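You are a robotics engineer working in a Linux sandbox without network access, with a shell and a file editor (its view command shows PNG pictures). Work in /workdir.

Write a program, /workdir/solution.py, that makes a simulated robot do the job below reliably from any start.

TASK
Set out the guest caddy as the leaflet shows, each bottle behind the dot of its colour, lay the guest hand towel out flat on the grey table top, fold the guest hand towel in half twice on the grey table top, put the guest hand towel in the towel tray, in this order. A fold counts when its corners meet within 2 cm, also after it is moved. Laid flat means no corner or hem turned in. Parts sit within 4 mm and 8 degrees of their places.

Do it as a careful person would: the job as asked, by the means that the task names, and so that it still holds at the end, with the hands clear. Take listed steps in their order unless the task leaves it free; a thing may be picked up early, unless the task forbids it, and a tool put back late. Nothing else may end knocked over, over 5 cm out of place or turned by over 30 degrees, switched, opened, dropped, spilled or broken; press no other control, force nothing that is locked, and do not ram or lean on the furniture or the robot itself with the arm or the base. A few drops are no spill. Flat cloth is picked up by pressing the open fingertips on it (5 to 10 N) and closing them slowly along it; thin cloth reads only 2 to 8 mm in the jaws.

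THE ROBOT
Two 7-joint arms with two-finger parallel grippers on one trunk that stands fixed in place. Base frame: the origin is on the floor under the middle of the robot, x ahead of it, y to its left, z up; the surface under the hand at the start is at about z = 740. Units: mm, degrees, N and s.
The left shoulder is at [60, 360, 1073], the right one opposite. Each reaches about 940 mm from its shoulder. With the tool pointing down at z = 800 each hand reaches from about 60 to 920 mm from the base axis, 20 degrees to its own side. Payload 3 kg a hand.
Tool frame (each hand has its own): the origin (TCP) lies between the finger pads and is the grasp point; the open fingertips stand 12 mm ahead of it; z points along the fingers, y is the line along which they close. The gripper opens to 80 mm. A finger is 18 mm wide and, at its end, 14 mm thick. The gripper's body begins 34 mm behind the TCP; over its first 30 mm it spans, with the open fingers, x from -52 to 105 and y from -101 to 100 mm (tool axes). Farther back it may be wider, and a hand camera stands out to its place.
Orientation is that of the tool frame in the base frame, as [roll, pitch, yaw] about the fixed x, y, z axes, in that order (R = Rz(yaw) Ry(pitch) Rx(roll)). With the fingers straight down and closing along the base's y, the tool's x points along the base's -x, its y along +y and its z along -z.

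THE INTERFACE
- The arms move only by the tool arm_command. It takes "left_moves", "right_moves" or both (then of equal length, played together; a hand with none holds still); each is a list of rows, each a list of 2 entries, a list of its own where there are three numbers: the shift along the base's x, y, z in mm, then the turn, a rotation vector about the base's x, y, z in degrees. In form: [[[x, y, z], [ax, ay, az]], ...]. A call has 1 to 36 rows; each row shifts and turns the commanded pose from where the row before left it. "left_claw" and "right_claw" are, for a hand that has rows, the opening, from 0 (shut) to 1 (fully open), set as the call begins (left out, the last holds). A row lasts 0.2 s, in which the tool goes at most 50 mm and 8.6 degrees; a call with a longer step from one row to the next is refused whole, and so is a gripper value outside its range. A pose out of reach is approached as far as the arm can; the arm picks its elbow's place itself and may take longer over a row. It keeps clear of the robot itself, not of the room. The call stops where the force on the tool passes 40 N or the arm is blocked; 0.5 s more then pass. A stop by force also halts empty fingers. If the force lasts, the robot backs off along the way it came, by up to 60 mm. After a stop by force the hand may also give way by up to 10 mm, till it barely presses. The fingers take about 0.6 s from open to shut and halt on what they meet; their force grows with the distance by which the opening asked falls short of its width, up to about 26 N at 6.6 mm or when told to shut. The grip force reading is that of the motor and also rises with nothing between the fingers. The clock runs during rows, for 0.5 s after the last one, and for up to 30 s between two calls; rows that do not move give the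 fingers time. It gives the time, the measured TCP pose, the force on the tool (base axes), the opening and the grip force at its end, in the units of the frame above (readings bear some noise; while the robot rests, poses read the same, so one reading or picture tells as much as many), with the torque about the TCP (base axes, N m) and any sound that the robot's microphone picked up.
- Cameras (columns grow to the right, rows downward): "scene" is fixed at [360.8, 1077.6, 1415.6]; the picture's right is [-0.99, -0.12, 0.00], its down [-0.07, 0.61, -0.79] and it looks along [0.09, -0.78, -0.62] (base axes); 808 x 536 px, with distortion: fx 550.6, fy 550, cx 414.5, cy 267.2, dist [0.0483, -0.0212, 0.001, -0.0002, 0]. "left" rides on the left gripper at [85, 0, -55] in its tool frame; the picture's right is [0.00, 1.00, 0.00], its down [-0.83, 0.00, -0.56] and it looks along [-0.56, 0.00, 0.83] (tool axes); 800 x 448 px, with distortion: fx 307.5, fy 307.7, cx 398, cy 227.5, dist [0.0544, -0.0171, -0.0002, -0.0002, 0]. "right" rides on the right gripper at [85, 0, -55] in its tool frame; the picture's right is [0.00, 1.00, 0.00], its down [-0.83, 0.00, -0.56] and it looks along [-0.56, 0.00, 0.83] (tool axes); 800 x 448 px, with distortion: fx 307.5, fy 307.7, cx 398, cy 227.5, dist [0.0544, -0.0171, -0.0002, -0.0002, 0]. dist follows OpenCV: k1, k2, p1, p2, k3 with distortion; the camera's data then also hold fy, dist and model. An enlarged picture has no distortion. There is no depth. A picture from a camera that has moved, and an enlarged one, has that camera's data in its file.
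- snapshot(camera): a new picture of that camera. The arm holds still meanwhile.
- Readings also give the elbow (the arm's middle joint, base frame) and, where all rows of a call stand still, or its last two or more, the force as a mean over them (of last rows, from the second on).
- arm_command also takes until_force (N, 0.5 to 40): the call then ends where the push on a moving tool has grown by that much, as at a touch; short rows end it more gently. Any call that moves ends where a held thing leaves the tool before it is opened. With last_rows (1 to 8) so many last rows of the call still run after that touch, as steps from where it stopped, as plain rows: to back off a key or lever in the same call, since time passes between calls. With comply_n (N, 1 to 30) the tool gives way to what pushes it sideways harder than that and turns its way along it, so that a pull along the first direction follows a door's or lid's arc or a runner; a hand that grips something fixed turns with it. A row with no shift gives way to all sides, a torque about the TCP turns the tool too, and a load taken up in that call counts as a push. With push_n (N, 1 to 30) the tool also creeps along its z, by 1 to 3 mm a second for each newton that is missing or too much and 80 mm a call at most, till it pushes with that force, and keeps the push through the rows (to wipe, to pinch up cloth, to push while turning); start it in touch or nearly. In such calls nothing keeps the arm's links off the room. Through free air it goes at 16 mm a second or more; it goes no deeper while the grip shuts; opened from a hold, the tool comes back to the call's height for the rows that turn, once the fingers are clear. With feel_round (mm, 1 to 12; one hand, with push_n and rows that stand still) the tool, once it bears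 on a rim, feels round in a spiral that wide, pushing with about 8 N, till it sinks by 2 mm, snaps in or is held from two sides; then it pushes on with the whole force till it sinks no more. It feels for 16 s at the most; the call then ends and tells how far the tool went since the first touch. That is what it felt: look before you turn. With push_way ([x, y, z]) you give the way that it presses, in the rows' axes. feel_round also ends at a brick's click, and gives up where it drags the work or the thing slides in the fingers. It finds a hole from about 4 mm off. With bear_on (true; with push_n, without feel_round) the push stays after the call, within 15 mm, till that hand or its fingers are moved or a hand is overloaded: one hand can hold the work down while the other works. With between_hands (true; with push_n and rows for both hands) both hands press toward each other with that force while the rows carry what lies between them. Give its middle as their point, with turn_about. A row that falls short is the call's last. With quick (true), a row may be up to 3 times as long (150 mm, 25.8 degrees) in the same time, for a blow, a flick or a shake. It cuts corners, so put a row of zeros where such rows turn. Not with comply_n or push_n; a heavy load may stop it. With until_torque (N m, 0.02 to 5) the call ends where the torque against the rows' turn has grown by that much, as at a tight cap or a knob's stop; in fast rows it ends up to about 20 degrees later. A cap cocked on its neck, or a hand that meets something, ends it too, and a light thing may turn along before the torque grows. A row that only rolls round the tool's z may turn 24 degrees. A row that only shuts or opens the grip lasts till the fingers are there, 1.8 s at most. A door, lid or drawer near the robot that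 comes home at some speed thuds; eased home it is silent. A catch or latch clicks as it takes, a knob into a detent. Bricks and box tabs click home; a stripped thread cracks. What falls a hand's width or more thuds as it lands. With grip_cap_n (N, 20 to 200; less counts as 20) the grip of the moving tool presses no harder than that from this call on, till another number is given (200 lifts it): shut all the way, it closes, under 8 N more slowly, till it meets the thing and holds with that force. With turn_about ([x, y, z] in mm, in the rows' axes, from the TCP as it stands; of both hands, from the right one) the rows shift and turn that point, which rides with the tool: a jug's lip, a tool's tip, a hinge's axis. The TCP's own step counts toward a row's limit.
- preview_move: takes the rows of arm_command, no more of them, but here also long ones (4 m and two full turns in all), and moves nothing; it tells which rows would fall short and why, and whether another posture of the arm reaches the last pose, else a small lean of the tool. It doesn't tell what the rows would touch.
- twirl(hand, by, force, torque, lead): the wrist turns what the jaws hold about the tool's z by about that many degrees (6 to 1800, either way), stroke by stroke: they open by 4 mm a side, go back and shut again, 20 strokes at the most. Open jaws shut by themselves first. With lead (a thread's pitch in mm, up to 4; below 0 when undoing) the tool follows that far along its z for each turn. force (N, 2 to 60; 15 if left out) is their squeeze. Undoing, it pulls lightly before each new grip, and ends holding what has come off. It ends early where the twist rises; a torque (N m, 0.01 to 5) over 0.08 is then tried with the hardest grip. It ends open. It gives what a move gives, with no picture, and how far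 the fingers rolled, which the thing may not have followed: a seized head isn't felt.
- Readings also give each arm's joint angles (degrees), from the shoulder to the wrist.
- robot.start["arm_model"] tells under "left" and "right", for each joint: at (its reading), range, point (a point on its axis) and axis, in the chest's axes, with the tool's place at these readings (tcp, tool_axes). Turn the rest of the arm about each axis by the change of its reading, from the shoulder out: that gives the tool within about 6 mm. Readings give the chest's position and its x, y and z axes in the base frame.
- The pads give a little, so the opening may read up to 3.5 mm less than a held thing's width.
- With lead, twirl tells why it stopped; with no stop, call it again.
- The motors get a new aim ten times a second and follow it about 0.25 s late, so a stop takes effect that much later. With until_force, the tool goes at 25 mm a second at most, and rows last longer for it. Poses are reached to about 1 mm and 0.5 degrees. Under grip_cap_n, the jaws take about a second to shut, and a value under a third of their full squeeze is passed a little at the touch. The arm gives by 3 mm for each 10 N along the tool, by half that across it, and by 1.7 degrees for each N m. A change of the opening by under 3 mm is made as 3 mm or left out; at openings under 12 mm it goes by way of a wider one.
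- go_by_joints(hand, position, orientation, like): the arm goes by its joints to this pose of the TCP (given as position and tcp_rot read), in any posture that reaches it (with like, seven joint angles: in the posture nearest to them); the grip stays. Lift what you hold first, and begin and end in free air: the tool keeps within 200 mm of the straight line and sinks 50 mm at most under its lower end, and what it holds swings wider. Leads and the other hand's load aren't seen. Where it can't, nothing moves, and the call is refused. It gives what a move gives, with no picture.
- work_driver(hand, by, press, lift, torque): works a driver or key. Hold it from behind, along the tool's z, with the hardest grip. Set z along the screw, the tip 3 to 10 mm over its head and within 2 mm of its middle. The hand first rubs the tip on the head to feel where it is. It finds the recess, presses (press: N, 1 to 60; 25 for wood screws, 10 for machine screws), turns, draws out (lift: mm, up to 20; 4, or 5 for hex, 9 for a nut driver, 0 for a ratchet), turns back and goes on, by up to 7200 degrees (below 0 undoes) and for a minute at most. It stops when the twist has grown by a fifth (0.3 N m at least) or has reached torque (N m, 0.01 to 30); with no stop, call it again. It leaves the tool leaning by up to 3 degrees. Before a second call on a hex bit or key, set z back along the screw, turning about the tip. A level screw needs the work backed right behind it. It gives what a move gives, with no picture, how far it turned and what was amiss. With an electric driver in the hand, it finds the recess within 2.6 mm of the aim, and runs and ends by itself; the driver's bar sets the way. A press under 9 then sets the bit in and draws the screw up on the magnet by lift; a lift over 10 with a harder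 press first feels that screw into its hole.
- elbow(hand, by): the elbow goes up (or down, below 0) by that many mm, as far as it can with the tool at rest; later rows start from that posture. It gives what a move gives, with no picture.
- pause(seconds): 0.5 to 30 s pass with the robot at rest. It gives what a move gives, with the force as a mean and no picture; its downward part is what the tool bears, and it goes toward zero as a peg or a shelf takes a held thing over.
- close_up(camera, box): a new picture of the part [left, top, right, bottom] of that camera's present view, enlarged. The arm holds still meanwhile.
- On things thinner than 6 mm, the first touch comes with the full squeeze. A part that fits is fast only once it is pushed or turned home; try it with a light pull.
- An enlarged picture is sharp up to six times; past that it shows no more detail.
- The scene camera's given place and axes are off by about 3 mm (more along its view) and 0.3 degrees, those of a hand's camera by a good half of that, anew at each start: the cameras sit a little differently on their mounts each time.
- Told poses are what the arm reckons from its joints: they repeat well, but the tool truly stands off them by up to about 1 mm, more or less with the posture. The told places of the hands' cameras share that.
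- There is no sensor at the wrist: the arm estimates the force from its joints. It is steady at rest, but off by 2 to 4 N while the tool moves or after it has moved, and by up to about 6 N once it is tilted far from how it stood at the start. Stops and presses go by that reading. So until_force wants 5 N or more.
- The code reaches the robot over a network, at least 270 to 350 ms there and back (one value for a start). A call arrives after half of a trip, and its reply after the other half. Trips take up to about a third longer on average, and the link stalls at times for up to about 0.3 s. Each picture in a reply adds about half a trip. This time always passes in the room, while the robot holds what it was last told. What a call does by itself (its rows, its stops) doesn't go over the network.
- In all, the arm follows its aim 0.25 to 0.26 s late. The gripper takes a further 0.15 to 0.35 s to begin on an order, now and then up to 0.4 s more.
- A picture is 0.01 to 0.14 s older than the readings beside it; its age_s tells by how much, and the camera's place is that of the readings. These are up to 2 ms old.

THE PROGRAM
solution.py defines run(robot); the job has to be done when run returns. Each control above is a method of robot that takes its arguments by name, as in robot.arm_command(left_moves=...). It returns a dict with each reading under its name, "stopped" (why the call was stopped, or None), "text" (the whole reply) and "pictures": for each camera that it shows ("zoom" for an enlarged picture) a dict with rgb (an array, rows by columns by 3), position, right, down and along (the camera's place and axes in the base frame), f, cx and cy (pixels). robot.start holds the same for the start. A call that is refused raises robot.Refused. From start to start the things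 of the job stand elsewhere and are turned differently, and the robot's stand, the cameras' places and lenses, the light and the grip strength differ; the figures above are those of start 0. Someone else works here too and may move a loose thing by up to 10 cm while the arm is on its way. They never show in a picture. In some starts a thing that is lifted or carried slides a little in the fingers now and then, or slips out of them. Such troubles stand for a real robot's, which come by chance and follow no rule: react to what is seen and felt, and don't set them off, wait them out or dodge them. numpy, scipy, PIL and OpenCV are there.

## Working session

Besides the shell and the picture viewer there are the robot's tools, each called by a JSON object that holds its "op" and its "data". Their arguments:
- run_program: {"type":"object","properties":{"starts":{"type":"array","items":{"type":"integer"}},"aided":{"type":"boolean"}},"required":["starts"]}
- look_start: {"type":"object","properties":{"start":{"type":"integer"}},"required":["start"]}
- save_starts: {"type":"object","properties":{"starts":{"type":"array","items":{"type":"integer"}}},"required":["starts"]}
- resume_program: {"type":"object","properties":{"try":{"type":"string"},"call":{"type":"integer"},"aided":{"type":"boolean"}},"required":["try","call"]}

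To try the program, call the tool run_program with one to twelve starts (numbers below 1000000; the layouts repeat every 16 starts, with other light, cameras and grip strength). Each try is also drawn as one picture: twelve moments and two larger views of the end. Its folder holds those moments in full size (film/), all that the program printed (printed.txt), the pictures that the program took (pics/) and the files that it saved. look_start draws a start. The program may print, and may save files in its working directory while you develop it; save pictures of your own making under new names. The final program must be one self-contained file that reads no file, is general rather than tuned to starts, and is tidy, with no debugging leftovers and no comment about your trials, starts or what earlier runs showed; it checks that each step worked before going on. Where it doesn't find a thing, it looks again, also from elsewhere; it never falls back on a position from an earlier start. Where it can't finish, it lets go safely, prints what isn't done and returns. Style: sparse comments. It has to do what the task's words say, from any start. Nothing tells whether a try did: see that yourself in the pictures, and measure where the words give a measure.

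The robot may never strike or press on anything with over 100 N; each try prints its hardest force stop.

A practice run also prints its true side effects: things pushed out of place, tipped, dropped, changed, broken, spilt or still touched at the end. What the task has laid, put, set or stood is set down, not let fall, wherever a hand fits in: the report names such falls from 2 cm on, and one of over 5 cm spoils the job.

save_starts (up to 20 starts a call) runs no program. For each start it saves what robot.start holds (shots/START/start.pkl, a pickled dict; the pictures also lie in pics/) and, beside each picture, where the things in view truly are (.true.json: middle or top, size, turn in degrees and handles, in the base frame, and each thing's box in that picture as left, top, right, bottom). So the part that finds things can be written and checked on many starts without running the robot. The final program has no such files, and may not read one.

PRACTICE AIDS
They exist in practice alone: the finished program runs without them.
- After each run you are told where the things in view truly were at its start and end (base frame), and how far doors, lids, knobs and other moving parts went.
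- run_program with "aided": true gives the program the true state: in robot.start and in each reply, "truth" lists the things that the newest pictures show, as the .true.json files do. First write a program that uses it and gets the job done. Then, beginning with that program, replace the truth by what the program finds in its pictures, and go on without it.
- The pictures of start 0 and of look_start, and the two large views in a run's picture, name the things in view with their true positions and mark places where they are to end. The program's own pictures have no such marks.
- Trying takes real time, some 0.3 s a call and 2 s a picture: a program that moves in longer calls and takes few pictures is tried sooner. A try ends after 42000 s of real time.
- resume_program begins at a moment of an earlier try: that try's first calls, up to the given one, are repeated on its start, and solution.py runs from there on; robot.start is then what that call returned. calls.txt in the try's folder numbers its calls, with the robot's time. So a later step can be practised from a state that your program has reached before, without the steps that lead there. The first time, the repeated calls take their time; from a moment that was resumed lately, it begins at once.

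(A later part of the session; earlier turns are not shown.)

```bash
cd /workdir; cat src/g_towel.py
```

```text
# ---------------------------------------------------------------- holding cloth

# The inner finger pins the cloth so deep from its edge. The outer one pushes the edge up against it, and by its height
# over the table takes that many of the layers. What ends up in the jaws falls flat again when they open.
Pinch = namedtuple("Pinch", "layers taken depth gap inner outer from_side in_jaws")
SINGLE = Pinch(1, 1, 34, 41, 3.6, 1.0, 18, 35)
DOUBLE = Pinch(2, 2, 56, 62, 7.2, 0.3, 15, 49)
PACKET = Pinch(4, 4, 66, 73, 14.4, -0.5, 0, 49)
TOP_LAYER = Pinch(2, 1, 48, 55, 9.0, 8.7, 28, 40)
TOP_CORNER = Pinch(4, 1, 44, 50, 18.4, 19.6, 20, 40)
ARM_GIVE = 1.8
AHEAD = vec(1, 0)


def together(*steps):
    return {hand: [step[hand] for step in steps] for hand in steps[0]}


def raised(poses, z):
    return {hand: moved(pose, z=z) for hand, pose in poses.items()}


def tips_of(pose):
    return carry(frame_of(pose), (0, 0, FINGERTIP))


def wrist_gap(poses):
    wrists, tips = (np.subtract(*[carry(frame_of(pose), (0, 0, z)) for pose in poses.values()]) for z in (-207, 0))
    return min(norm(wrists) - 30 * abs(tips[0]) / norm(tips), norm(tips) + 110)


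def elbow_room(poses):
    """0 where two hands have room beside each other, infinite where they would meet."""
    gap = wrist_gap(poses) if len(poses) > 1 else math.inf
    return max(0, 256 - gap) if gap > 205 else math.inf


def eased(poses, line=None):
    """The same fingertips, with the hands leaning as far as their reach needs: along the line, if one is given."""
    choices = []
    for hand, pose in poses.items():
        tips, best = tips_of(pose), []
        sideways = left_of(way(pose[3]))
        for toward in (sideways, way(azimuth(hand, tips))) if line is None else (line,):
            options = [(angle, tips_at(tips[:2], tips[2], pose[3], pose[4:] + angle * toward)) for angle in range(-68, 69, 4)]
            best.append(min(((min(strain(hand, p), 100 + abs(stretch(hand, p) - 450)) + 0.35 * abs(angle)
                              + 20 * max(0, TABLE + 12 - p[2] - (PALM @ axes(p)[2]).min()), p)
                             for angle, p in options), key=cost_of))
        choices.append(best)
    options = [(sum(cost for cost, _ in choice), dict(zip(poses, (pose for _, pose in choice))))
               for choice in itertools.product(*choices)]
    return min(options, key=lambda option: option[0] + min(elbow_room(option[1]), 200))[1]


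def cost_of(option):
    return option[0]


def deeper(pinch, misses):
    more = min(4 * misses, 8, 80 - pinch.gap)
    return pinch._replace(depth=pinch.depth + more, gap=pinch.gap + more, in_jaws=pinch.in_jaws + 0.7 * more)


def facing(corners):
    """For each hand, the way along the hem toward the other."""
    return {hand: unit(corners[OTHER[hand]] - corners[hand]) for hand in corners}


def across(corners, toward):
    normal = left_of(facing(corners)["left"])
    return normal * np.sign(normal @ toward)


def midway(corners):
    return np.mean(list(corners.values()), 0)


def on_hem(hand, spot, along, inward, z, pitch=0.0, roll=0.0):
    """Fingers astride a line along the hem, with the camera outward."""
    return tips_at(spot, z, easy_yaw(hand, spot, heading(along)), pitch * along + roll * inward)


def slope_of(pinch):
    return (pinch.inner - pinch.outer) / (pinch.gap + 14)


def pinching(hand, corner, along, inward, pinch, pitch):
    spot = corner + pinch.from_side * along + (pinch.depth - pinch.gap / 2) * inward
    z = TABLE + 0.3 + pinch.inner - slope_of(pinch) * pinch.gap / 2 + 0.157 * abs(pitch)
    return on_hem(hand, spot, along, inward, z, pitch, math.degrees(slope_of(pinch)))


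def inward_of(pose, pinch):
    closing = left_of(way(pose[3]))
    return closing * np.sign(closing @ pose[4:] * slope_of(pinch))


def respaced(corners, span):
    """Corners so far apart; of two that lie one behind the other, the far one stays."""
    along, excess = facing(corners), norm(np.subtract(*corners.values())) - span
    return {hand: corner + along[hand] * excess * (1 + along[hand][0]) / 2 for hand, corner in corners.items()}


def abreast(hands, half, middle, z, onward=AHEAD):
    """Poses that hold a hem so high, square to the way onward."""
    return eased({hand: tips_at(middle + half * SIDE[hand] * left_of(onward), TABLE + z, heading(onward) - 90 * SIDE[hand])
                  for hand in hands})


def swing(start, goal):
    """Steps from one hold to another in which the hands turn round their middle, and rise early."""
    ends = [{hand: tips_of(pose) for hand, pose in poses.items()} for poses in (start, goal)]
    steps = []
    for share in (0.25, 0.5, 0.75):
        step, middle = {}, np.average([midway(end) for end in ends], 0, (1 - share, share))
        for hand in start:
            first, last = (end[hand][:2] - midway(end)[:2] for end in ends)
            angle = heading(last) + (1 - share) * wrap(heading(first) - heading(last))
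            xy = middle[:2] + np.interp(share, (0, 1), (norm(first), norm(last))) * way(angle)
            z = np.interp(math.sqrt(share), (0, 1), [end[hand][2] for end in ends])
            step[hand] = tips_at(xy, z, np.interp(share, (0, 1), (start[hand][3], goal[hand][3])))
        steps.append(eased(step))
    return steps + [goal]


def trailing(hands, half, origin, onward, length, spare=0):
    """Steps from where the towel hangs free to where its held hem lies at the origin, and the rest onward from it.
    The free end lands nearer by the spare length, which piles up under the hands."""
    path = np.array([(length + 44, length + 14)] * 5 + [(length + 4, length - 16), (0.815 * length, 0.85 * length),
                                                         (0.45 * length, 0.44 * length), (60, 48), (SINGLE.in_jaws, 10)])
    if spare:
        path = np.maximum(path - (spare, 0), (75, 45))
    return [abreast(hands, half, origin + far * onward, z, onward) for far, z in path]


def clear_of(blocks, poses):
    """The same poses, raised as far as the hands need."""
    return next((higher for higher in (raised(poses, z) for z in range(0, 160, 12))
                 if all(crowding(pose, 30, blocks) < math.inf for pose in higher.values())), raised(poses, 160))


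def level_quad(near, depth):
    return near + np.array([(depth, -0.5), (depth, 0.5), (0, 0.5), (0, -0.5)]) * (1, WIDTH)


# ---------------------------------------------------------------- the towel

Stroke = namedtuple("Stroke", "cost starts targets pitches picks drops")
FOLDED_LENGTH, FOLDED_WIDTH = 207.0, 153.0
SHAPES = ((LENGTH, WIDTH, 16), (FOLDED_LENGTH, WIDTH, 24), (FOLDED_LENGTH, FOLDED_WIDTH, 36))
TRAY_FLOOR, TRAY_ROOM = TABLE + 6, vec(138, 103)
# In the second fold the upper layer takes the shorter way round, so the first one sets it aside by half the gain.
GAIN, SET_ASIDE, MEET, TUG = 21.0, 10.0, 20.0, 0.9


class Towel:
    def __init__(self, bench):
        self.bench, self.arms, self.eyes = bench, bench.arms, bench.eyes
        self.where = bench.caddy[:2, 3] + (-70, 380)
        self.near = self.far = self.sideways = None
        self.misses = self.slides = self.peels = self.idle = self.redone = 0
        self.hint, self.shunned = ([], 0), []
        self.hem_end, self.packet = 0.0, False
        self.set_aside, self.lowest, self.apart = SET_ASIDE, None, [math.inf] * 3

    # ---- seeing

    def look(self, layers=1):
        """The whole outline, from above."""
        best = None
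        for distance, shift in ((560, 0), (560, 0), (620, 0), (620, 250), (620, -250)):
            view = self.bench.look_at(self.where + (-15, shift), distance - 50 * layers)
            self.bench.spot_tray([view])
            outline = Outline(view, layers)
            if outline.area:
                best, self.where = outline, outline.middle
                if outline.seen.mean() > (0.995 if distance < 600 else 0.9):
                    break
        if best is None:
            raise GiveUp("the towel isn't found")
        return best

    def sight(self, corners, outward, layers, within):
        """Each hand's camera finds its corner anew; None if one doesn't."""
        along, found = facing(corners), {}
        for hand, corner in corners.items():
            outline = Outline(self.eyes.look(hand), layers)
            found[hand] = outline.square_corner(corner, heading(outward - along[hand]), within)
        return None if any(corner is None for corner in found.values()) else found

    # ---- planning

    def stroke(self, starts, targets, pinch, blocks):
        """The best lean of each hand along the hem for taking these corners to those."""
        onward, rated = unit(midway(targets) - midway(starts)), {}
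        for hand in HANDS:
            along, ahead, rated[hand] = facing(starts)[hand], facing(targets)[hand], []
            for pitch in range(-30, 31, 6):
                poses = [pinching(hand, starts[hand], along, across(starts, onward), pinch, pitch),
                         on_hem(hand, targets[hand] + pinch.from_side * ahead - pinch.in_jaws * onward, ahead, onward,
                                TABLE + 6 + 12 * pinch.taken, pitch)]
                cost = sum(strain(hand, pose) for pose in poses) + 0.3 * abs(pitch) + 0.4 * max(0, 24 * along[0] - pitch) * (along[0] > 0.7)
                if cost < math.inf:
                    rated[hand].append((cost + sum(crowding(moved(pose, z=2), pinch.gap, blocks) for pose in poses), pitch, *poses))
        options = [Stroke(math.inf, starts, targets, None, None, None)]
        for pair in itertools.product(*rated.values()):
            costs, pitches, picks, drops = (dict(zip(HANDS, values)) for values in zip(*pair))
            options.append(Stroke(sum(costs.values()) + elbow_room(picks), starts, targets, pitches, picks, drops))
        return min(options, key=cost_of)

    def first_strokes(self, quad, far, blocks):
        targets = {hand: far + (0, WIDTH / 2 * SIDE[hand]) for hand in HANDS}
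        return [self.stroke({"left": quad[2], "right": quad[3]}, targets, SINGLE, blocks)]

    def second_strokes(self, quad, sideways, blocks):
        order = (0, 1) if sideways > 0 else (1, 0)
        return sorted((self.stroke(*({far: quad[a], OTHER[far]: quad[3 - a]} for a in order), DOUBLE, blocks)
                       for far in HANDS), key=cost_of)

    def choose_site(self):
        """Where the near hem is to lie when the towel is spread, where the far one when it is folded,
        and toward which side the second fold goes."""
        blocks, edge, rated = self.bench.blocks(), self.bench.edge, []
        area = lattice((0, LENGTH), (-WIDTH / 2, WIDTH / 2), step=12)
        area = area[np.abs((area - (LENGTH / 2, 0)) / (LENGTH, WIDTH)).max(1) > 0.49]
        for near in lattice((edge + 12, edge + 132), self.bench.caddy[1, 3] + (270, 550), step=8):
            clear = np.array([block.beside(area + near).min() for block in blocks])
            folded = min(norm(near + (9, 135 * SIDE[hand]) - SHOULDER[hand][:2]) for hand in HANDS)
            far = max(norm(near + (LENGTH, 135 * SIDE[hand]) - SHOULDER[hand][:2]) for hand in HANDS)
            rated.append((np.sum((40 - clear).clip(0) ** 2) / 16 + max(0, edge + 34 - near[0]) ** 2 / 8
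                          + max(0, 325 - folded) ** 2 / 25 + max(0, far - 790) ** 2 / 400
                          + sum(4 * max(0, 24 - norm(near - old)) for old in self.shunned), near))
        for _, self.near in sorted(rated, key=cost_of)[:40]:
            if self.first_strokes(level_quad(self.near, LENGTH), self.near + (280, 0), blocks)[0].cost < math.inf:
                break
        rated = []
        for shift in lattice((200, 320), (-40, 40), step=40):
            far = self.near + shift
            clear = min(block.beside(area * (0.6, 1) + far - (FOLDED_LENGTH + 20, 0)).min() for block in blocks)
            cost = (self.first_strokes(level_quad(self.near, LENGTH), far, blocks)[0].cost + max(0, 45 - clear) ** 2 / 12
                    + 0.3 * abs(shift[1]) + 0.03 * abs(far[0] - 580))
            half = level_quad(far - (FOLDED_LENGTH, 0), FOLDED_LENGTH)
            rated += [(cost + self.second_strokes(half, sideways, blocks)[0].cost - 4 * sideways, far, sideways)
                      for sideways in (1, -1)]
        _, self.far, self.sideways = min(rated, key=cost_of)
        self.shunned.append(self.near)

    def grips(self, hand, corner, sense, pinch, blocks):
        """(cost, pose) for the ways to pinch the hem that leaves a corner anticlockwise (1) or clockwise (-1)."""
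        hem, found = heading(corner.inward) - sense * corner.angle / 2, []
        side = pinch.from_side + np.clip(pinch.depth / math.tan(math.radians(min(corner.angle, 90))), 0, 16)
        for skew, pitch in itertools.product((0, -14, 16, -26, 32), range(-36, 37, 6)):
            if pitch == -36 and found and min(map(cost_of, found)) < 15 + abs(skew):
                break
            along = way(hem - sense * skew)
            at = corner.at + (side - 0.5 * skew) * way(hem) - pinch.from_side * along
            pose = pinching(hand, at, along, sense * left_of(along), pinch, pitch)
            cost = strain(hand, pose) + 0.3 * abs(pitch) + abs(skew) if tips_of(pose)[0] > self.bench.edge + 8 else math.inf
            if cost < math.inf and (crowded := crowding(moved(pose, z=2), pinch.gap, blocks)) < 15:
                found.append((cost + crowded, pose))
        return found

    def hem_grips(self, first, second, pinch):
        """Poses of both hands for pinching the ends of a hem, the best first, then some with more room between them."""
        blocks, found = self.bench.blocks(), []
        for hand in HANDS:
            turning = wrap(heading((first.at - second.at) * SIDE[hand]) - 90)
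            if abs(turning) > 135:
                continue
            untwisted = ([grip for grip in self.grips(h, *end, pinch, blocks) if abs(grip[1][3] + 90 * SIDE[h] - turning) < 120]
                         for h, end in ((hand, (first, 1)), (OTHER[hand], (second, -1))))
            options = [(a + b + elbow_room({hand: p, OTHER[hand]: q}) + abs(turning) / 4, {hand: p, OTHER[hand]: q})
                       for (a, p), (b, q) in itertools.product(*untwisted)]
            while options:
                found.append(min(options, key=cost_of))
                options = [option for option in options if wrist_gap(option[1]) > wrist_gap(found[-1][1]) + 35]
        return [poses for cost, poses in sorted(found, key=cost_of)[:5] if cost < 170]

    def crosswise_site(self):
        """Where to lay a long hem so that both hands can then take the short one on the right."""
        for shift in sorted(lattice((20, 100), (50, 130), step=40), key=norm):
            near = self.near + shift
            ends = [Corner(near + (x, -190), way(inward), 90.0, 0.0, 0) for x, inward in ((0, 45), (WIDTH, 135))]
            if self.hem_grips(*ends, SINGLE):
                return near
        return self.near + (60, 70)

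    def plain_grip(self, outline, wanted):
        """A pose for pinching a pleat out of the cloth, well inside the outline and near the wanted spot."""
< truncated lines 292-448 >
...5 * unit(outline.middle - nearest), 130 * away)

    def spread(self, outline):
        """One round toward a flat towel: it is laid by the likeliest hem."""
        (spots, weight), self.hint = self.hint, ([], 0)

        def doubt(hem):
            return hem[0] + weight * all(any(norm(end.at - spot) < 75 for spot in spots) for end in hem[1:])

        pinch, hems = deeper(SINGLE, self.misses), sorted(outline.hems(), key=doubt)[:8]
        if outline.is_rectangle(*SHAPES[1]) and self.peels < 2:
            pinch, hems = TOP_LAYER._replace(outer=TOP_LAYER.outer + 1 + 2 * self.peels), [(0, *outline.end_corners(self.hem_end))]
            self.peels += 1
        elif self.packet or any(outline.is_rectangle(*SHAPES[1], ahead) for ahead in (0, 90)):
            hems = []
        if self.misses > 3 or self.misses and outline.points[:, 0].min() < self.bench.edge:
            hems = []
        for hem in hems:
            ends, second_best = hem[1:], doubt(hem) > doubt(hems[0]) + 0.7
            if second_best and outline.area < 0.7 and self.slides < 2:
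                self.slides += 1
                if self.draw_in(outline, *hems[0][1:]):
                    return
            poses = next(filter(self.hover, self.hem_grips(*ends, pinch)), None)
            if poses:
                self.slides, self.hint = 0, ([end.at for end in ends], 2 * self.misses - 1)
                if not self.pinch(poses, pinch):
                    return
                doubled = max(map(self.arms.gap, HANDS)) > 4.85 + 0.7 * pinch.layers
                if doubled and pinch.layers > 1:
                    return self.release(HANDS, pinch.gap)
                self.hint, self.peels = ([], 0), self.peels * doubled
                return self.lay(poses, doubled)
        self.misses = self.slides = self.peels = 0
        self.shake_out(outline)

    # ---- folding

    def take_hem(self, stroke, pinch):
        """Looks at two corners again from above them, and pinches them; gives the distance between them."""
        inward = across(stroke.starts, midway(stroke.targets) - midway(stroke.starts))
        corners = self.sight(stroke.starts, -inward, pinch.layers, 30)
        if not corners:
            return None
        poses = {hand: pinching(hand, corners[hand], facing(corners)[hand], inward, pinch, stroke.pitches[hand]) for hand in HANDS}
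        if not self.pinch(poses, pinch):
            return None
        if min(map(self.arms.gap, HANDS)) < 2.4 * pinch.taken:
            self.misses += 1
            return self.release(HANDS, pinch.gap)
        return norm(np.subtract(*corners.values()))

    def turn_over(self, strokes, pinch, length, aim):
        """Carries a hem over the towel's middle; in the first fold the whole towel is drawn along to the far end of the site.
        It aims by the corners that it sees at the targets. Gives the stroke as it was done, if it was."""
        pinch = deeper(pinch, self.misses)
        stroke = next((s for s in strokes if s.cost < math.inf and self.hover(s.picks, s.drops)), None)
        span = stroke and self.take_hem(stroke, pinch)
        self.idle = 0 if span else self.idle + 1
        if not span:
            return None
        targets = stroke.targets
        onward = across(targets, midway(targets) - midway(stroke.starts))
        flap, low = length / 2 - pinch.in_jaws, TABLE + 6 + 12 * pinch.taken

        def over(back, z):
            corners, along = aim(targets, span), facing(targets)
            poses = {hand: on_hem(hand, corners[hand] + pinch.from_side * along[hand] - back * onward, along[hand],
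                                  onward, z, stroke.pitches[hand]) for hand in HANDS}
            return eased(poses, onward) if z > low + 30 else poses

        def arc(along, up):
            return over(length / 2 - along * flap, low + up * flap)

        peel = [{hand: moved(pose, 15 * onward, 40) for hand, pose in self.held(HANDS).items()}]
        peel += [over(back, TABLE + z) for back, z in ((271, 195), (211, 234), (178, 175))] if pinch.layers == 1 else [
            arc(-0.55, 0.65), arc(-0.05, 0.92)]
        for steps, within in ((peel, 70), (None, 25)):
            if not self.carry(*(steps or (arc(0.4, 0.8), arc(0.64, 0.5), arc(0.82, 0.25)))):
                return self.put_down()
            targets = self.sight(targets, onward, pinch.layers, within) or targets
            onward = across(targets, onward)
        if not self.carry(arc(0.95, 0.06), arc(1, 0), arc(1, 0), step=15):
            return self.put_down()
        self.release(HANDS, pinch.gap + 6)
        self.where, self.hem_end, self.peels, self.packet = midway(targets) - length / 4 * onward, 0.0, 0, pinch.layers > 1
        return stroke._replace(targets=targets)

    def gauge(self, hand, target, normals, layers):
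        """Along the two normals: how far the top layer's corner, and how far the outermost, lie beyond the target."""
        view = self.eyes.look(hand)
        top = top_corner(view, target, normals, layers)
        outer = Outline(view, layers).square_corner(target, heading(normals.sum(0)), 50)
        return None if top is None or outer is None else (normals @ (top - target), normals @ (outer - target))

    def good_enough(self, stage, apart):
        """The more often the towel has been begun again, the less is asked of it."""
        self.apart[stage] = apart
        good = apart < MEET + 1.5 * max(0, self.redone - 3)
        self.redone += not good
        return good

    def scatter(self, stroke, lead):
        """How far apart the corners lie that the first fold has brought together, or will lie after the second."""
        targets, along, seen = stroke.targets, facing(stroke.targets), {}
        onward = across(targets, AHEAD)
        self.arms.follow(together(eased({hand: on_hem(hand, targets[hand] + 22 * along[hand] + 55 * onward, along[hand], onward,
                                                      TABLE + 135, stroke.pitches[hand]) for hand in HANDS})), gap=80)
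        for hand in HANDS:
            seen[hand] = self.gauge(hand, targets[hand], np.array([onward, -along[hand]]), 2)
            if not seen[hand]:
                return math.inf
        staying, turning = seen[lead][0] + (1.5, 2), seen[OTHER[lead]][0] + (3, 0)
        self.set_aside = staying[1]
        return max(norm(staying), norm(turning) - 2, math.hypot(turning[0] + 3, GAIN - staying[1]))

    def first_fold(self, outline):
        lead = "left" if self.sideways > 0 else "right"

        def aim(targets, span):
            along, onward = facing(targets)[OTHER[lead]], across(targets, AHEAD)
            slack = max(3, norm(np.subtract(*targets.values())) - span)
            # A thin grip holds less of the hem.
            ahead = {hand: np.interp(self.arms.gap(hand), (3.1, 4.3), (7, 0)) for hand in HANDS}
            return {lead: targets[lead] + (SET_ASIDE - max(0, slack - 7) / 2) * along + (ahead[lead] - 1) * onward,
                    OTHER[lead]: targets[OTHER[lead]] + (SET_ASIDE + min(slack, 3.5 + slack / 2)) * along
                    + (ahead[OTHER[lead]] - 10) * onward}

        stroke = self.turn_over(self.first_strokes(outline.quad(), self.far, self.bench.blocks()), SINGLE, LENGTH, aim)
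        return 1 if stroke and self.good_enough(0, self.scatter(stroke, lead)) else 0

    def second_fold(self, outline):
        def aim(targets, span):
            # Carrying the packet will shift its upper half toward the hem end.
            return {hand: corner - (4, 5 * self.sideways) for hand, corner in respaced(targets, span - 2).items()}

        stroke = self.turn_over(self.second_strokes(outline.quad(), self.sideways, self.bench.blocks()), DOUBLE, WIDTH, aim)
        if not stroke:
            return 1
        self.lowest = max(stroke.targets.values(), key=lambda corner: corner[0]) - (0, self.set_aside * self.sideways)
        return 2 if self.good_enough(1, self.square_up(self.look(4))) else 0

    # ---- the packet

    def in_tray(self, points):
        local = carry(np.linalg.inv(self.bench.tray), at_height(points, TABLE))[..., :2]
        return bool((np.abs(local) < TRAY_ROOM + 4).all())

    def floor(self, xy):
        return TRAY_FLOOR if self.in_tray(xy) else TABLE

    def ways_to_move(self, outline, middle, directions):
        """(cost, way, pinch, steps): the hem end is pinched, lifted till the packet hangs, and trailed down."""
        quad, blocks = outline.quad(self.hem_end), self.bench.blocks(hollow=True)
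        along, under = unit(quad[1] - quad[0]), self.floor(outline.middle) - TABLE
        inward, hanging, end = left_of(along), FOLDED_LENGTH - PACKET.in_jaws, FOLDED_LENGTH / 2 - PACKET.in_jaws - 8
        aside = self.sideways * (norm(quad[1] - quad[0]) / 2 - 55)
        spot = quad[:2].mean(0) + aside * along
        for hand, sense, onward in itertools.product(HANDS, (1, -1), directions):
            picks = [moved(pinching(hand, spot, sense * along, inward, PACKET, pitch), z=under) for pitch in range(-18, 19, 6)]
            cost, pick = min(((strain(hand, pose) + abs(pose[4:] @ along) + crowding(moved(pose, z=3), PACKET.gap, blocks), pose)
                              for pose in picks), key=cost_of)
            yaw = easy_yaw(hand, middle, pick[3] + heading(onward) - heading(-inward) + 4 * self.sideways)
            steps = [eased({hand: moved(pick, (back * hanging + 25) * inward, up * hanging + 35)})
                     for back, up in ((0.03, 0), (0.2, 0.5), (0.4, 1.2))]
            steps += [eased({hand: tips_at(middle + (aside - 14 * self.sideways) * left_of(onward) + (end - back * hanging) * onward,
                                           TRAY_FLOOR + 28 + up * hanging, yaw)}, onward)
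                      for back, up in ((1.05, 1.25), (1.03, 0.88), (0.82, 0.65), (0.42, 0.3), (0.18, 0.08), (0, 0))]
            cost += sum(strain(hand, step[hand]) + 0.2 * norm(step[hand][4:]) for step in steps[3:]) / 3 + 0.05 * abs(yaw - pick[3])
            yield cost + norm(steps[-1][hand][4:]), onward, {hand: pick}, steps

    def transfer(self, outline, middle, directions):
        """Moves the packet, to lie there with its hem end toward one of the directions."""
        ways = sorted(self.ways_to_move(outline, middle, directions), key=cost_of)
        onward, poses, steps = next((w[1:] for w in ways if w[0] < math.inf and self.hover(w[2], *w[3])), (None,) * 3)
        taken = poses and self.pinch(poses, PACKET)
        self.idle = 0 if taken else self.idle + 1
        if not taken:
            return False
        if not (self.carry(*steps[:4]) and self.arms.hold(poses, 3) and self.carry(*steps[4:])):
            return self.put_down()
        self.release(poses, 80)
        self.where, self.hem_end = middle, heading(onward)
        return True

    def inspect(self, outline):
        """Where the packet's top corner lies, the way from there to the outermost, and the normals of its two open sides."""
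        quad = outline.quad(self.hem_end)
        corner, onward = quad[int(self.sideways > 0)], unit(quad[0] - quad[3] + quad[1] - quad[2])
        normals = np.array([onward, self.sideways * left_of(onward)])
        rated = []
        for hand, yaw, slant in itertools.product(HANDS, range(0, 360, 30), (0, 12, 24)):
            pose = looking(vec(corner - 5 * normals.sum(0), TABLE + 20), 210, easy_yaw(hand, corner, yaw), slant)
            rated.append((strain(hand, pose) + slant + 0.1 * abs(wrap(yaw - azimuth(hand, corner))), hand, pose))
        _, hand, pose = min(rated, key=cost_of)
        self.bench.park(OTHER[hand])
        self.arms.travel(hand, pose, self.bench.headroom(), gap=80)
        seen = self.gauge(hand, corner, normals, 4)
        return seen and (corner + seen[0] @ normals, (seen[1] - seen[0]) @ normals, normals)

    def take_corner(self, outline, seen=None, lift=-1.5):
        """Pinches the packet's top corner alone; gives the hand and its pose if it holds."""
        seen = seen or self.inspect(outline)
        if not seen:
            return None
        corner, _, (onward, outward) = seen
        blocks, under, rated = self.bench.blocks(hollow=True), self.floor(corner) - TABLE, []
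        pinch = TOP_CORNER._replace(outer=TOP_CORNER.outer + lift)
        for hand, sense, pitch in itertools.product(HANDS, (1, -1), range(-24, 25, 8)):
            pose = pinching(hand, corner + (sense - 1) * pinch.from_side * onward, -sense * onward, -outward, pinch, pitch)
            pose = moved(pose, z=under)
            rated.append((strain(hand, pose) + 0.4 * abs(pitch) + crowding(moved(pose, z=2), pinch.gap, blocks, room=5), {hand: pose}))
        poses = next((poses for cost, poses in sorted(rated, key=cost_of)[:5] if cost < math.inf and self.hover(poses)), None)
        return poses if poses and self.pinch(poses, pinch) else None

    def square_up(self, outline):
        """How far apart the four corners lie, if need be after a tug at the top one."""
        lift = 0.0
        for tugs in range(4):
            seen = outline.is_rectangle(*SHAPES[2], self.hem_end) and self.inspect(outline)
            apart = norm(seen[1]) - 1 if seen else math.inf
            if apart < min(MEET, MEET - 2 + 2 * tugs) or apart > 2 * MEET or tugs == 3:
                return apart
            poses = self.take_corner(outline, seen, lift)
            lift += 1.5 if poses else -2
            if poses:
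                held, shift = self.held(poses), TUG * seen[1]
                self.carry(*[{hand: moved(pose, share * shift, z) for hand, pose in held.items()}
                             for share, z in ((0, 8), (1, 8), (1, 4))], step=4)
                self.release(poses, TOP_CORNER.gap + 6)
            outline = self.look(4)

    def stow(self, outline):
        self.bench.find_tray()
        tray = self.bench.tray[:2]
        if not self.transfer(self.look(4), tray[:, 3], [tray[:, 0], -tray[:, 0]]):
            return 2
        outline = self.look(4)
        if not self.in_tray(outline.points):
            return 2
        return 3 if self.good_enough(2, self.square_up(outline)) else 0

    def advance(self, folds):
        """Takes the next step with a towel that should have so many folds; gives how many it has then, 3 once it is stowed."""
        outline = self.look(2 ** folds)
        if self.idle > 3:
            self.idle = 0
            self.choose_site()
        elif outline.is_rectangle(*SHAPES[folds], self.hem_end * (folds == 2)):
            return (self.first_fold, self.second_fold, self.stow)[folds](outline)
        self.spread(outline)
        return 0

    def put_away(self):
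        """True if the corners met at each stage."""
        self.choose_site()
        folds = 0
        for _ in range(60):
            folds = self.advance(folds)
            if folds == 3:
                return max(self.apart) < MEET
        raise GiveUp("the towel doesn't come out neatly folded")
```

```bash
cd /workdir; cat src/c_things.py src/d_bench.py
```

```text
# ---------------------------------------------------------------- the things

# In the caddy's frame, x leads away from the robot and z starts at the table.
CADDY_FLOOR, CADDY_PLATE = 8.0, 34.4
DOTS = [vec(8.7, y, CADDY_PLATE) for y in (10, 54, 98)]
BOTTLE_COLOURS = ("green", "yellow", "pink")
BOTTLE_HOLE_X = 36.5
BEAKER_HOLE, BRUSH_HOLE, DISH_SEAT = vec(30.4, -46), vec(36.6, -102), vec(-36.2, 66.1)


def level(x, y, z, step):
    return lattice(x, y, (z, z), step=step)


def rectangle(x, y, z):
    return sides(*[(x[i], y[k], z) for i, k in ((0, 0), (0, 1), (1, 1), (1, 0), (0, 0))])


CADDY = Shape(
    lines=rectangle((-3.2, 66.7), (-124.7, 124.7), CADDY_PLATE)
    + sides((-30, -124.7, 8), (-67, -124.7, 8), (-67, 20, 8)) + sides((-67, 124.7, 8), (-30, 124.7, 8))
    + rectangle((-66.3, -62), (30.5, 101.7), 14) + rectangle((-55.7, -16.7), (18.7, 23.2), 14)
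    + rectangle((-55.7, -16.7), (109, 113.4), 14)
    + [ring(15.9, CADDY_PLATE, middle=(BOTTLE_HOLE_X, dot[1])) for dot in DOTS]
    + [ring(5.4, CADDY_PLATE, middle=dot[:2]) for dot in DOTS]
    + [ring(26.9, CADDY_PLATE, middle=BEAKER_HOLE), ring(7, CADDY_PLATE, middle=BRUSH_HOLE)],
    bands=sides((-67, 124.7, 0), (-67, -124.7, 0)) + sides((-3.2, 120, CADDY_PLATE - 8), (-3.2, -120, CADDY_PLATE - 8)),
    probes=[("wood", np.vstack([level((2, 62), (-120, 120), 34, 30), level((-62, -40), (-120, 120), 8, 30)]),
             np.vstack([level((-76, -76), (-120, 120), 0, 30), level((74, 74), (-120, 120), 34, 30),
                        level((-60, 60), (-136, -136), 20, 20), level((-60, 60), (136, 136), 20, 20)]))])

# The leaflet's frame lies at the middle of its front edge; its face leans back.
LEAFLET_LEAN = 0.545
LEAFLET_MARGIN = np.array([(z * LEAFLET_LEAN, y, z) for z, y in lattice((4, 12), (-205, 205), step=10)])
LEAFLET_ROUND = np.vstack([level((-10, -10), (-205, 205), 0, 10), level((0, 6), (216, 250), 0, 6),
                           level((0, 6), (-250, -216), 0, 6)])
LEAFLET = Shape(lines=sides((60, -210, 110), (0, -210, 1), (0, 210, 1), (60, 210, 110)),
                probes=[("white", LEAFLET_MARGIN, LEAFLET_ROUND), ("table", LEAFLET_ROUND, LEAFLET_MARGIN)])

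TABLE_EDGE = Shape(lines=sides((0, -220, 0), (0, 220, 0)),
                   probes=[("table", level((8, 30), (-220, 220), 0, 22), level((-30, -8), (-220, 220), 0, 22))])

TRAY = Shape(bodies=[np.vstack([ring(14, z, (131, 96)) for z in (0, 35)])],
             probes=[("wood", np.vstack([level((-120, 120), (-84, 84), 10, 45), ring(10, 30, (128, 93), count=16)]),
                      np.array([(x, y, 17) for x, y in lattice((-168, 168), (-133, 133), step=34)
                                if abs(x) > 160 or abs(y) > 125]))])


def spine(*heights):
    return np.array([(0, 0, z) for z in heights], float)


def flanks(radius, length):
    """Points round a lying thing."""
    return np.vstack([lattice((x, x), (0, 0), (8, length - 8), step=20) for x in (-radius - 7, radius + 7)]
                     + [spine(-12, length + 12)])


def bottle_shape(colour):
    top = np.vstack([ring(8.5, 92, count=10), ring(3, 92, count=4), ring(8, 70, count=6)])
    return Shape([np.vstack([ring(13.5, 0), ring(15.05, 2), ring(15.05, 66.5), ring(11.5, 75)]),
                  np.vstack([ring(11.5, 75), ring(11.5, 90.3), ring(10.7, 91.3)])],
                 bands=[ring(15.05, 19), ring(15.05, 64)], probes=[(colour, top, ring(27, 84, count=12))],
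                 fallen=[(colour, spine(5, 9, 13, 69, 73, 77, 81, 85, 88) + (0, 5, 0),
                          np.vstack([flanks(15, 92), spine(26, 32, 40, 48, 56) + (0, 15, 0)]))])


BEAKER = Shape([np.vstack([ring(25.2, 0), ring(26.2, 83.7)])], lines=[ring(23.05, 83.7)], bands=[ring(26.2, 83.7)],
               probes=[("ridge", ring(24.6, 84, count=24), ring(17, 84, count=12))],
               fallen=[("pale", lattice((-10, 10), (24, 24), (8, 76), step=10), flanks(28, 84))])
BRUSH = Shape([np.vstack([ring(3.5, 0, count=12), ring(5.75, 3, count=12), ring(5.75, 104, count=12),
                          ring(3.3, 137, count=12)]),
               box((-5.3, 5.3), (-0.6, 1.1), (137, 166.5)), box((-4.4, 4.4), (2, 13.7), (143, 166))],
              lines=sides((-4.4, 13.7, 143), (4.4, 13.7, 143), (4.4, 13.7, 166), (-4.4, 13.7, 166), (-4.4, 13.7, 143)),
              probes=[("purple", lattice((0, 0), (0, 0), (4, 130), step=8),
                       np.array([(x, 0, z) for z in range(10, 170, 25) for x in (-14, 14)] + [(0, 0, -10), (0, 12, 154)]))])
DISH = Shape([np.vstack([ring(9.5, 13, (16, 32.8)), ring(9.5, 0, (14.6, 32.6))])], lines=[ring(4, 14.4, (17.2, 34.3))],
             probes=[("teal", level((-20, 20), (-36, 36), 12, 12), ring(6, 8, (30, 47), count=8))])
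SOAP = Shape([np.vstack([ring(0.3 + 6.5 * math.cos(a), 11 + side * (4.5 + 6.5 * math.sin(a)), (11.3, 26.2))
                         for a in (0, 0.5, 1, 1.57) for side in (1, -1)])],
             probes=[("cream", level((-12, 12), (-27, 27), 22, 9),
                      np.array([(x, y, 12) for x, y in lattice((-30, 30), (-45, 45), step=15)
                                if abs(x) > 29 or abs(y) > 44]))])


def lying(yaw):
    """A thing's z axis along the table toward yaw, with its y axis up."""
    return turn(z=yaw + 90) @ turn(x=90)


def from_above(tips, pitch):
    """A grip with the lowest edge of the fingertips at this point of the thing."""
    rotation = turn(y=pitch) @ DOWNWARD
    return rigid(rotation, vec(tips) + (0, 0, 9 * abs(rotation[2, 0])) - FINGERTIP * rotation[:, 2])


def along_brush(where, tilt, side, low, roll=0):
    """A grip from the side of the bristles, or so far round; a low one leaves room for the table under the brush."""
    rotation = turn(x=tilt - 90) @ turn(z=side) @ DOWNWARD
    reach = FINGERTIP * abs(rotation[1, 2]) + 9 * abs(rotation[1, 0])
    across = 6 * np.sign(roll) * (where > 140)
    return upright((0, 0), 0, roll) @ rigid(rotation, (across, reach - 4.7 if low else 1, where))


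def end_on(height, pitch, yaw=0, back=0.0):
    rotation = turn(z=yaw) @ turn(y=pitch) @ DOWNWARD
    return rigid(rotation, vec(0, 0, height) - back * rotation[:, 2])


class Part:
    """A loose part. Grips are (cost, the tool's frame in the part's); turns about z leave it looking the same.
    Rests are the (height, rotations) in which it may be found. It goes to its seat, over a rim that much higher."""

    def __init__(self, name, shape, size, width, spread, grips, turns, rests, seat=None, rim=26.4):
        self.name, self.shape, self.width, self.spread, self.seat, self.rim = name, shape, width, spread, seat, rim
        self.half, self.radius, self.height = vec(size[:2]), size[2], size[3]
        self.grips, self.turns, self.rests, self.round = grips, turns, rests, len(turns) > 2
        self.frame, self.home, self.strayed = None, False, False

    def middle(self):
        return carry(self.frame, (0, 0, self.height / 2))

    def bodies(self, frame=None):
        return [carry(self.frame if frame is None else frame, body) for body in self.shape.bodies]

    def outline(self):
        return np.vstack([*self.shape.bodies, lattice((0, 0), (0, 0), (0, self.height))])

    def block(self, frame):
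        if stands(frame):
            return Block(frame[:3, 3], frame[2, 3] + self.height, self.half, heading(frame[:, 0]), self.radius)
        middle = carry(frame, (0, 0, self.height / 2))
        return Block(middle, middle[2] + self.radius, (self.height / 2 - self.radius, 0), heading(frame[:, 2]), self.radius)

    def freedoms(self, frame, span):
        if stands(frame):
            return on_table(span, 0 if self.round else 9)
        return on_table(span, 5) + [pivot(frame[:3, 2], 20)] * (not self.round)

    def leeway(self, frame):
        """The freedoms of a part that may rest on other things."""
        level = np.eye(3)[:2] if stands(frame) else [vec(left_of(unit(frame[:2, 2])), 0)]
        return self.freedoms(frame, 3) + [slide((0, 0, 1), 8)] + [pivot(axis, 12) for axis in level]


def round_part(name, shape, radius, height, grip_height, seat=None):
    grips = [(0.4 * abs(pitch), end_on(grip_height + abs(pitch) / 5, pitch)) for pitch in range(-48, 49, 12)]
    grips += [(30 + rise, end_on(grip_height - 6 + rise, pitch, back=3)) for pitch in (-76, -67, 67, 76) for rise in (0, 20)]
    rests = [(TABLE, [np.eye(3)]), (TABLE + radius, [lying(a) for a in range(0, 360, 10)])]
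    return Part(name, shape, (0, 0, radius, height), 2 * radius, 2 * radius + 22, grips, range(0, 360, 15), rests, seat)


def make_parts():
    """In the leaflet's order."""
    flat = [(TABLE, [turn(z=a) for a in range(0, 180, 12)])]
    pitches = (0, -10, 10, -20, 20, -30, 30)
    by_head = [(0.5 * abs(tilt - 15) + 8 * low, along_brush(151, tilt, 90, low, roll))
               for tilt in (0, 5, 10, 15, 20, 25) for low in (False, True) for roll in (0, -90, 90)]
    by_handle = [(60 + abs(tilt) / 2, along_brush(62, tilt, side, True, roll))
                 for tilt in (0, -15, 15, -30, 30) for side in (90, -90) for roll in (0, -90, 90)]
    by_top = [(0.4 * abs(pitch), end_on(156, pitch, side)) for pitch in (0, -15, 15, -30, 30) for side in (90, -90)]
    brush_rests = [(z, [lying(a) for a in range(0, 360, 5)]) for z in (757, TABLE + 5.7)]
    return [round_part(colour + " bottle", bottle_shape(colour), 15, 92, 64) for colour in BOTTLE_COLOURS] + [
        round_part("beaker", BEAKER, 26, 85, 70, vec(BEAKER_HOLE, CADDY_FLOOR)),
        Part("toothbrush", BRUSH, (0, 0, 6, 168), 10.5, 30, by_head + by_handle + by_top, [0], brush_rests,
             vec(BRUSH_HOLE, CADDY_FLOOR)),
        Part("soap dish", DISH, (19, 36, 6, 16), 3.6, 20, [(0.8 * abs(p), from_above((0, 40.1, 8), p)) for p in pitches],
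             [0, 180], flat, vec(DISH_SEAT, CADDY_FLOOR), 6),
        Part("soap", SOAP, (14, 29, 4, 22), 66, 80, [(0.8 * abs(p), from_above((0, 0, 10), p)) for p in pitches],
             [0, 180], flat, vec(DISH_SEAT, CADDY_FLOOR + 7), 9)]


# ---------------------------------------------------------------- the table

PARKED = {hand: vec(330, 680 * SIDE[hand], 1080, 10 * SIDE[hand], 0, 0) for hand in HANDS}
UPRIGHT_ARM = [-50, -10, 0, 135, 0, 55, -40]


def yaws(limit, step):
    return [turn(z=angle) for angle in range(-limit, limit + 1, step)]


class Bench:
    """What is known of the table and of the things on it."""

    def __init__(self, robot):
        self.arms = Arms(robot)
        self.eyes = Eyes(self.arms)
        self.parts = make_parts()
        self.caddy = self.leaflet = self.tray = self.edge = None
        self.rest = []
        self.cloth = np.zeros((0, 2))

    def headroom(self):
        """The height at which an empty hand passes over all parts."""
        return max([TABLE + 92] + [part.block(part.frame).top for part in self.parts if part.frame is not None]) + 60

    def park(self, hand):
        pose = self.arms.pose(hand)
        if norm((pose - PARKED[hand])[:3]) > 30:
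            aside = eased({hand: moved(pose, (0, 150 * SIDE[hand]))})[hand]
            if norm((pose - self.arms.pose(OTHER[hand]))[:2]) < 240 and not crowding(aside, 80, self.blocks()):
                self.arms.move(hand, aside)
            if self.arms.travel(hand, PARKED[hand], 980, gap=80) and abs(self.arms.now[hand + "_joint angles"][2]) > 18:
                self.arms.by_joints(hand, PARKED[hand], like=UPRIGHT_ARM)

    def clear_hands(self):
        """Sets down whatever is still held, and takes both hands away."""
        arms = self.arms
        for hand in HANDS:
            if 1.2 < arms.gap(hand) < 75 and arms.now[hand + "_grip_force"] > 8:
                pose = arms.pose(hand)
                arms.move(hand, moved(pose, z=TABLE + 22 - pose[2]), step=10, until_force=7)
                arms.hold([hand], 3, gap=arms.gap(hand) + 20)
        for hand in HANDS:
            self.park(hand)

    def look_at(self, xy, distance=450, hand=None):
        hand = hand or HANDS[int(xy[1] < 60)]
        poses = [looking(vec(xy, TABLE), distance, yaw, slant)
                 for slant in (4, 16, 30, -8, -20) for yaw in (0, azimuth(hand, xy))]
        self.park(OTHER[hand])
        self.arms.travel(hand, min(poses, key=lambda pose: strain(hand, pose)), 980, gap=80)
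        return self.eyes.look(hand)

    def bodies(self, but=None):
        return [body for part in self.parts if part is not but and part.frame is not None for body in part.bodies()]

    def spot_caddy(self, view, hidden=()):
        view, best = view.without(self.bodies() + list(hidden)), (0, 0, None)
        if self.caddy is not None:
            frame, score = fit(CADDY, self.caddy, [view], on_table(7, 2.5))
            best = score, 1, frame
        if best[0] < 0.5:
            spots = lattice((250, 850), (-900, 300), step=8)
            found = search(CADDY, [view], spots, TABLE, yaws(40, 5), on_table(10, 4), least=0.15)
            best = max([best] + [f for f in found if f[0] > 0.42], key=lambda f: f[0])
        if best[0] < 0.33:
            return False
        for part in self.parts:
            if part.home:
                part.frame = best[2] @ np.linalg.inv(self.caddy) @ part.frame
        self.caddy = best[2]
        return True

    def spot_leaflet(self, views):
        spots = self.caddy[:2, 3] + lattice((80, 260), (-240, 240), step=7)
        found = search(LEAFLET, views, spots, TABLE, yaws(16, 2), on_table(10, 2), least=0.15)
        if found and found[0][0] > 0.3:
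            self.leaflet = found[0][2]

    def spot_edge(self, view):
        y = view.eye[1]
        found = search(TABLE_EDGE, [view], lattice((120, self.caddy[0, 3] - 70), (y, y), step=4), TABLE, [np.eye(3)],
                       [slide((1, 0, 0), 6), pivot((0, 0, 1), 2)], least=0.55, tries=2)
        for score, colour, frame in found[:1]:
            floor = carry(frame, level((-25, -25), (-200, 200), 0, 100))
            if score > 0.4 and colour > 0.55 and view.eye[0] > frame[0, 3] - 70 and view.covers(floor):
                self.edge = frame[0, 3]
        return self.edge is not None

    def spot_tray(self, views):
        if self.tray is not None:
            frame, score = fit(TRAY, self.tray, views, on_table(7, 3))
            if score > 0.36 and sum(TRAY.matches(view, frame) for view in views) > 0.35:
                self.tray = frame
                return True
        spots = lattice((250, 850), (-150, 900), step=14)
        for score, _, frame in search(TRAY, views, spots, TABLE, yaws(90, 10), on_table(14, 6), 0.5, tries=5)[:1]:
            if score > 0.25 and (self.tray is None or max(TRAY.edges(view, frame)[3] for view in views) > 0.9):
                self.tray = frame
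                return True
        return False

    def find_tray(self):
        places = [] if self.tray is None else [self.tray[:2, 3]] * 2
        for place in places[:1] + [vec(560, y) for y in (400, 650, 150)] + places[1:]:
            if self.spot_tray([self.look_at(place, 480)]) and norm(self.tray[:2, 3] - place) < 200:
                return
        raise GiveUp("the towel tray isn't found")

    def spot_cloth(self, view):
        mask = cv2.morphologyEx(np.uint8(view.mask("purple")) & view.open, cv2.MORPH_OPEN, np.ones((15, 15)))
        points = view.onto(np.argwhere(mask[::4, ::4])[:, ::-1] * 4, TABLE + 12) if mask.any() else np.zeros((0, 2))
        self.cloth = np.unique((points / 20).round(), axis=0) * 20

    def get_bearings(self):
        views = itertools.chain(self.eyes.first.values(), (self.look_at(vec(520, y)) for y in (-300, -600, 0, 300)))
        if not any(self.spot_caddy(view) for view in views):
            raise GiveUp("the caddy isn't found")
        views = (self.look_at(self.caddy[:2, 3] - (back, -150)) for back in (220, 320, 420))
        if not any(self.spot_edge(view) for view in itertools.chain(self.eyes.first.values(), views)):
            raise GiveUp("the table's edge isn't found")
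        views = [*self.eyes.first.values(), self.look_at(self.caddy[:2, 3] - (100, 0))]
        self.spot_caddy(views[-1])
        self.spot_leaflet(views)
        self.spot_tray([self.eyes.first["left"], self.eyes.look("left")])
        return views[-1]

    def fixtures(self, hollow):
        """Blocks for the things that are to stay where they are; of a hollow tray, for its walls."""
        yaw = heading(self.caddy[:, 0])
        blocks = [Block(carry(self.caddy, (x, y, 0)), TABLE + top, half, yaw) for x, y, top, half in (
            (0, 0, CADDY_FLOOR, (67, 125)), (32, 0, CADDY_PLATE, (35, 125)), (*DISH_SEAT, 14, (30, 47)))]
        front = self.caddy @ upright((95, 0), 0) if self.leaflet is None else self.leaflet
        blocks += [Block(carry(front, (97 + 12 * k, 0, 0)), TABLE + min(265, 24 * (k + 1) / LEAFLET_LEAN),
                         (97 - 12 * k, 340 if self.leaflet is None else 210), heading(front[:, 0])) for k in range(6)]
        if self.tray is not None:
            pieces = ([(141 * side, 0, (0, 106), 3) for side in (1, -1)] + [(0, 106 * side, (141, 0), 3) for side in (1, -1)]
                      if hollow else [(0, 0, (131, 96), 14)])
            blocks += [Block(carry(self.tray, (x, y, 0)), TABLE + 35, half, heading(self.tray[:, 0]), radius)
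                       for x, y, half, radius in pieces]
        return blocks + self.rest

    def blocks(self, but=None, hollow=False):
        return self.fixtures(hollow) + [p.block(p.frame) for p in self.parts if p is not but and p.frame is not None]
```

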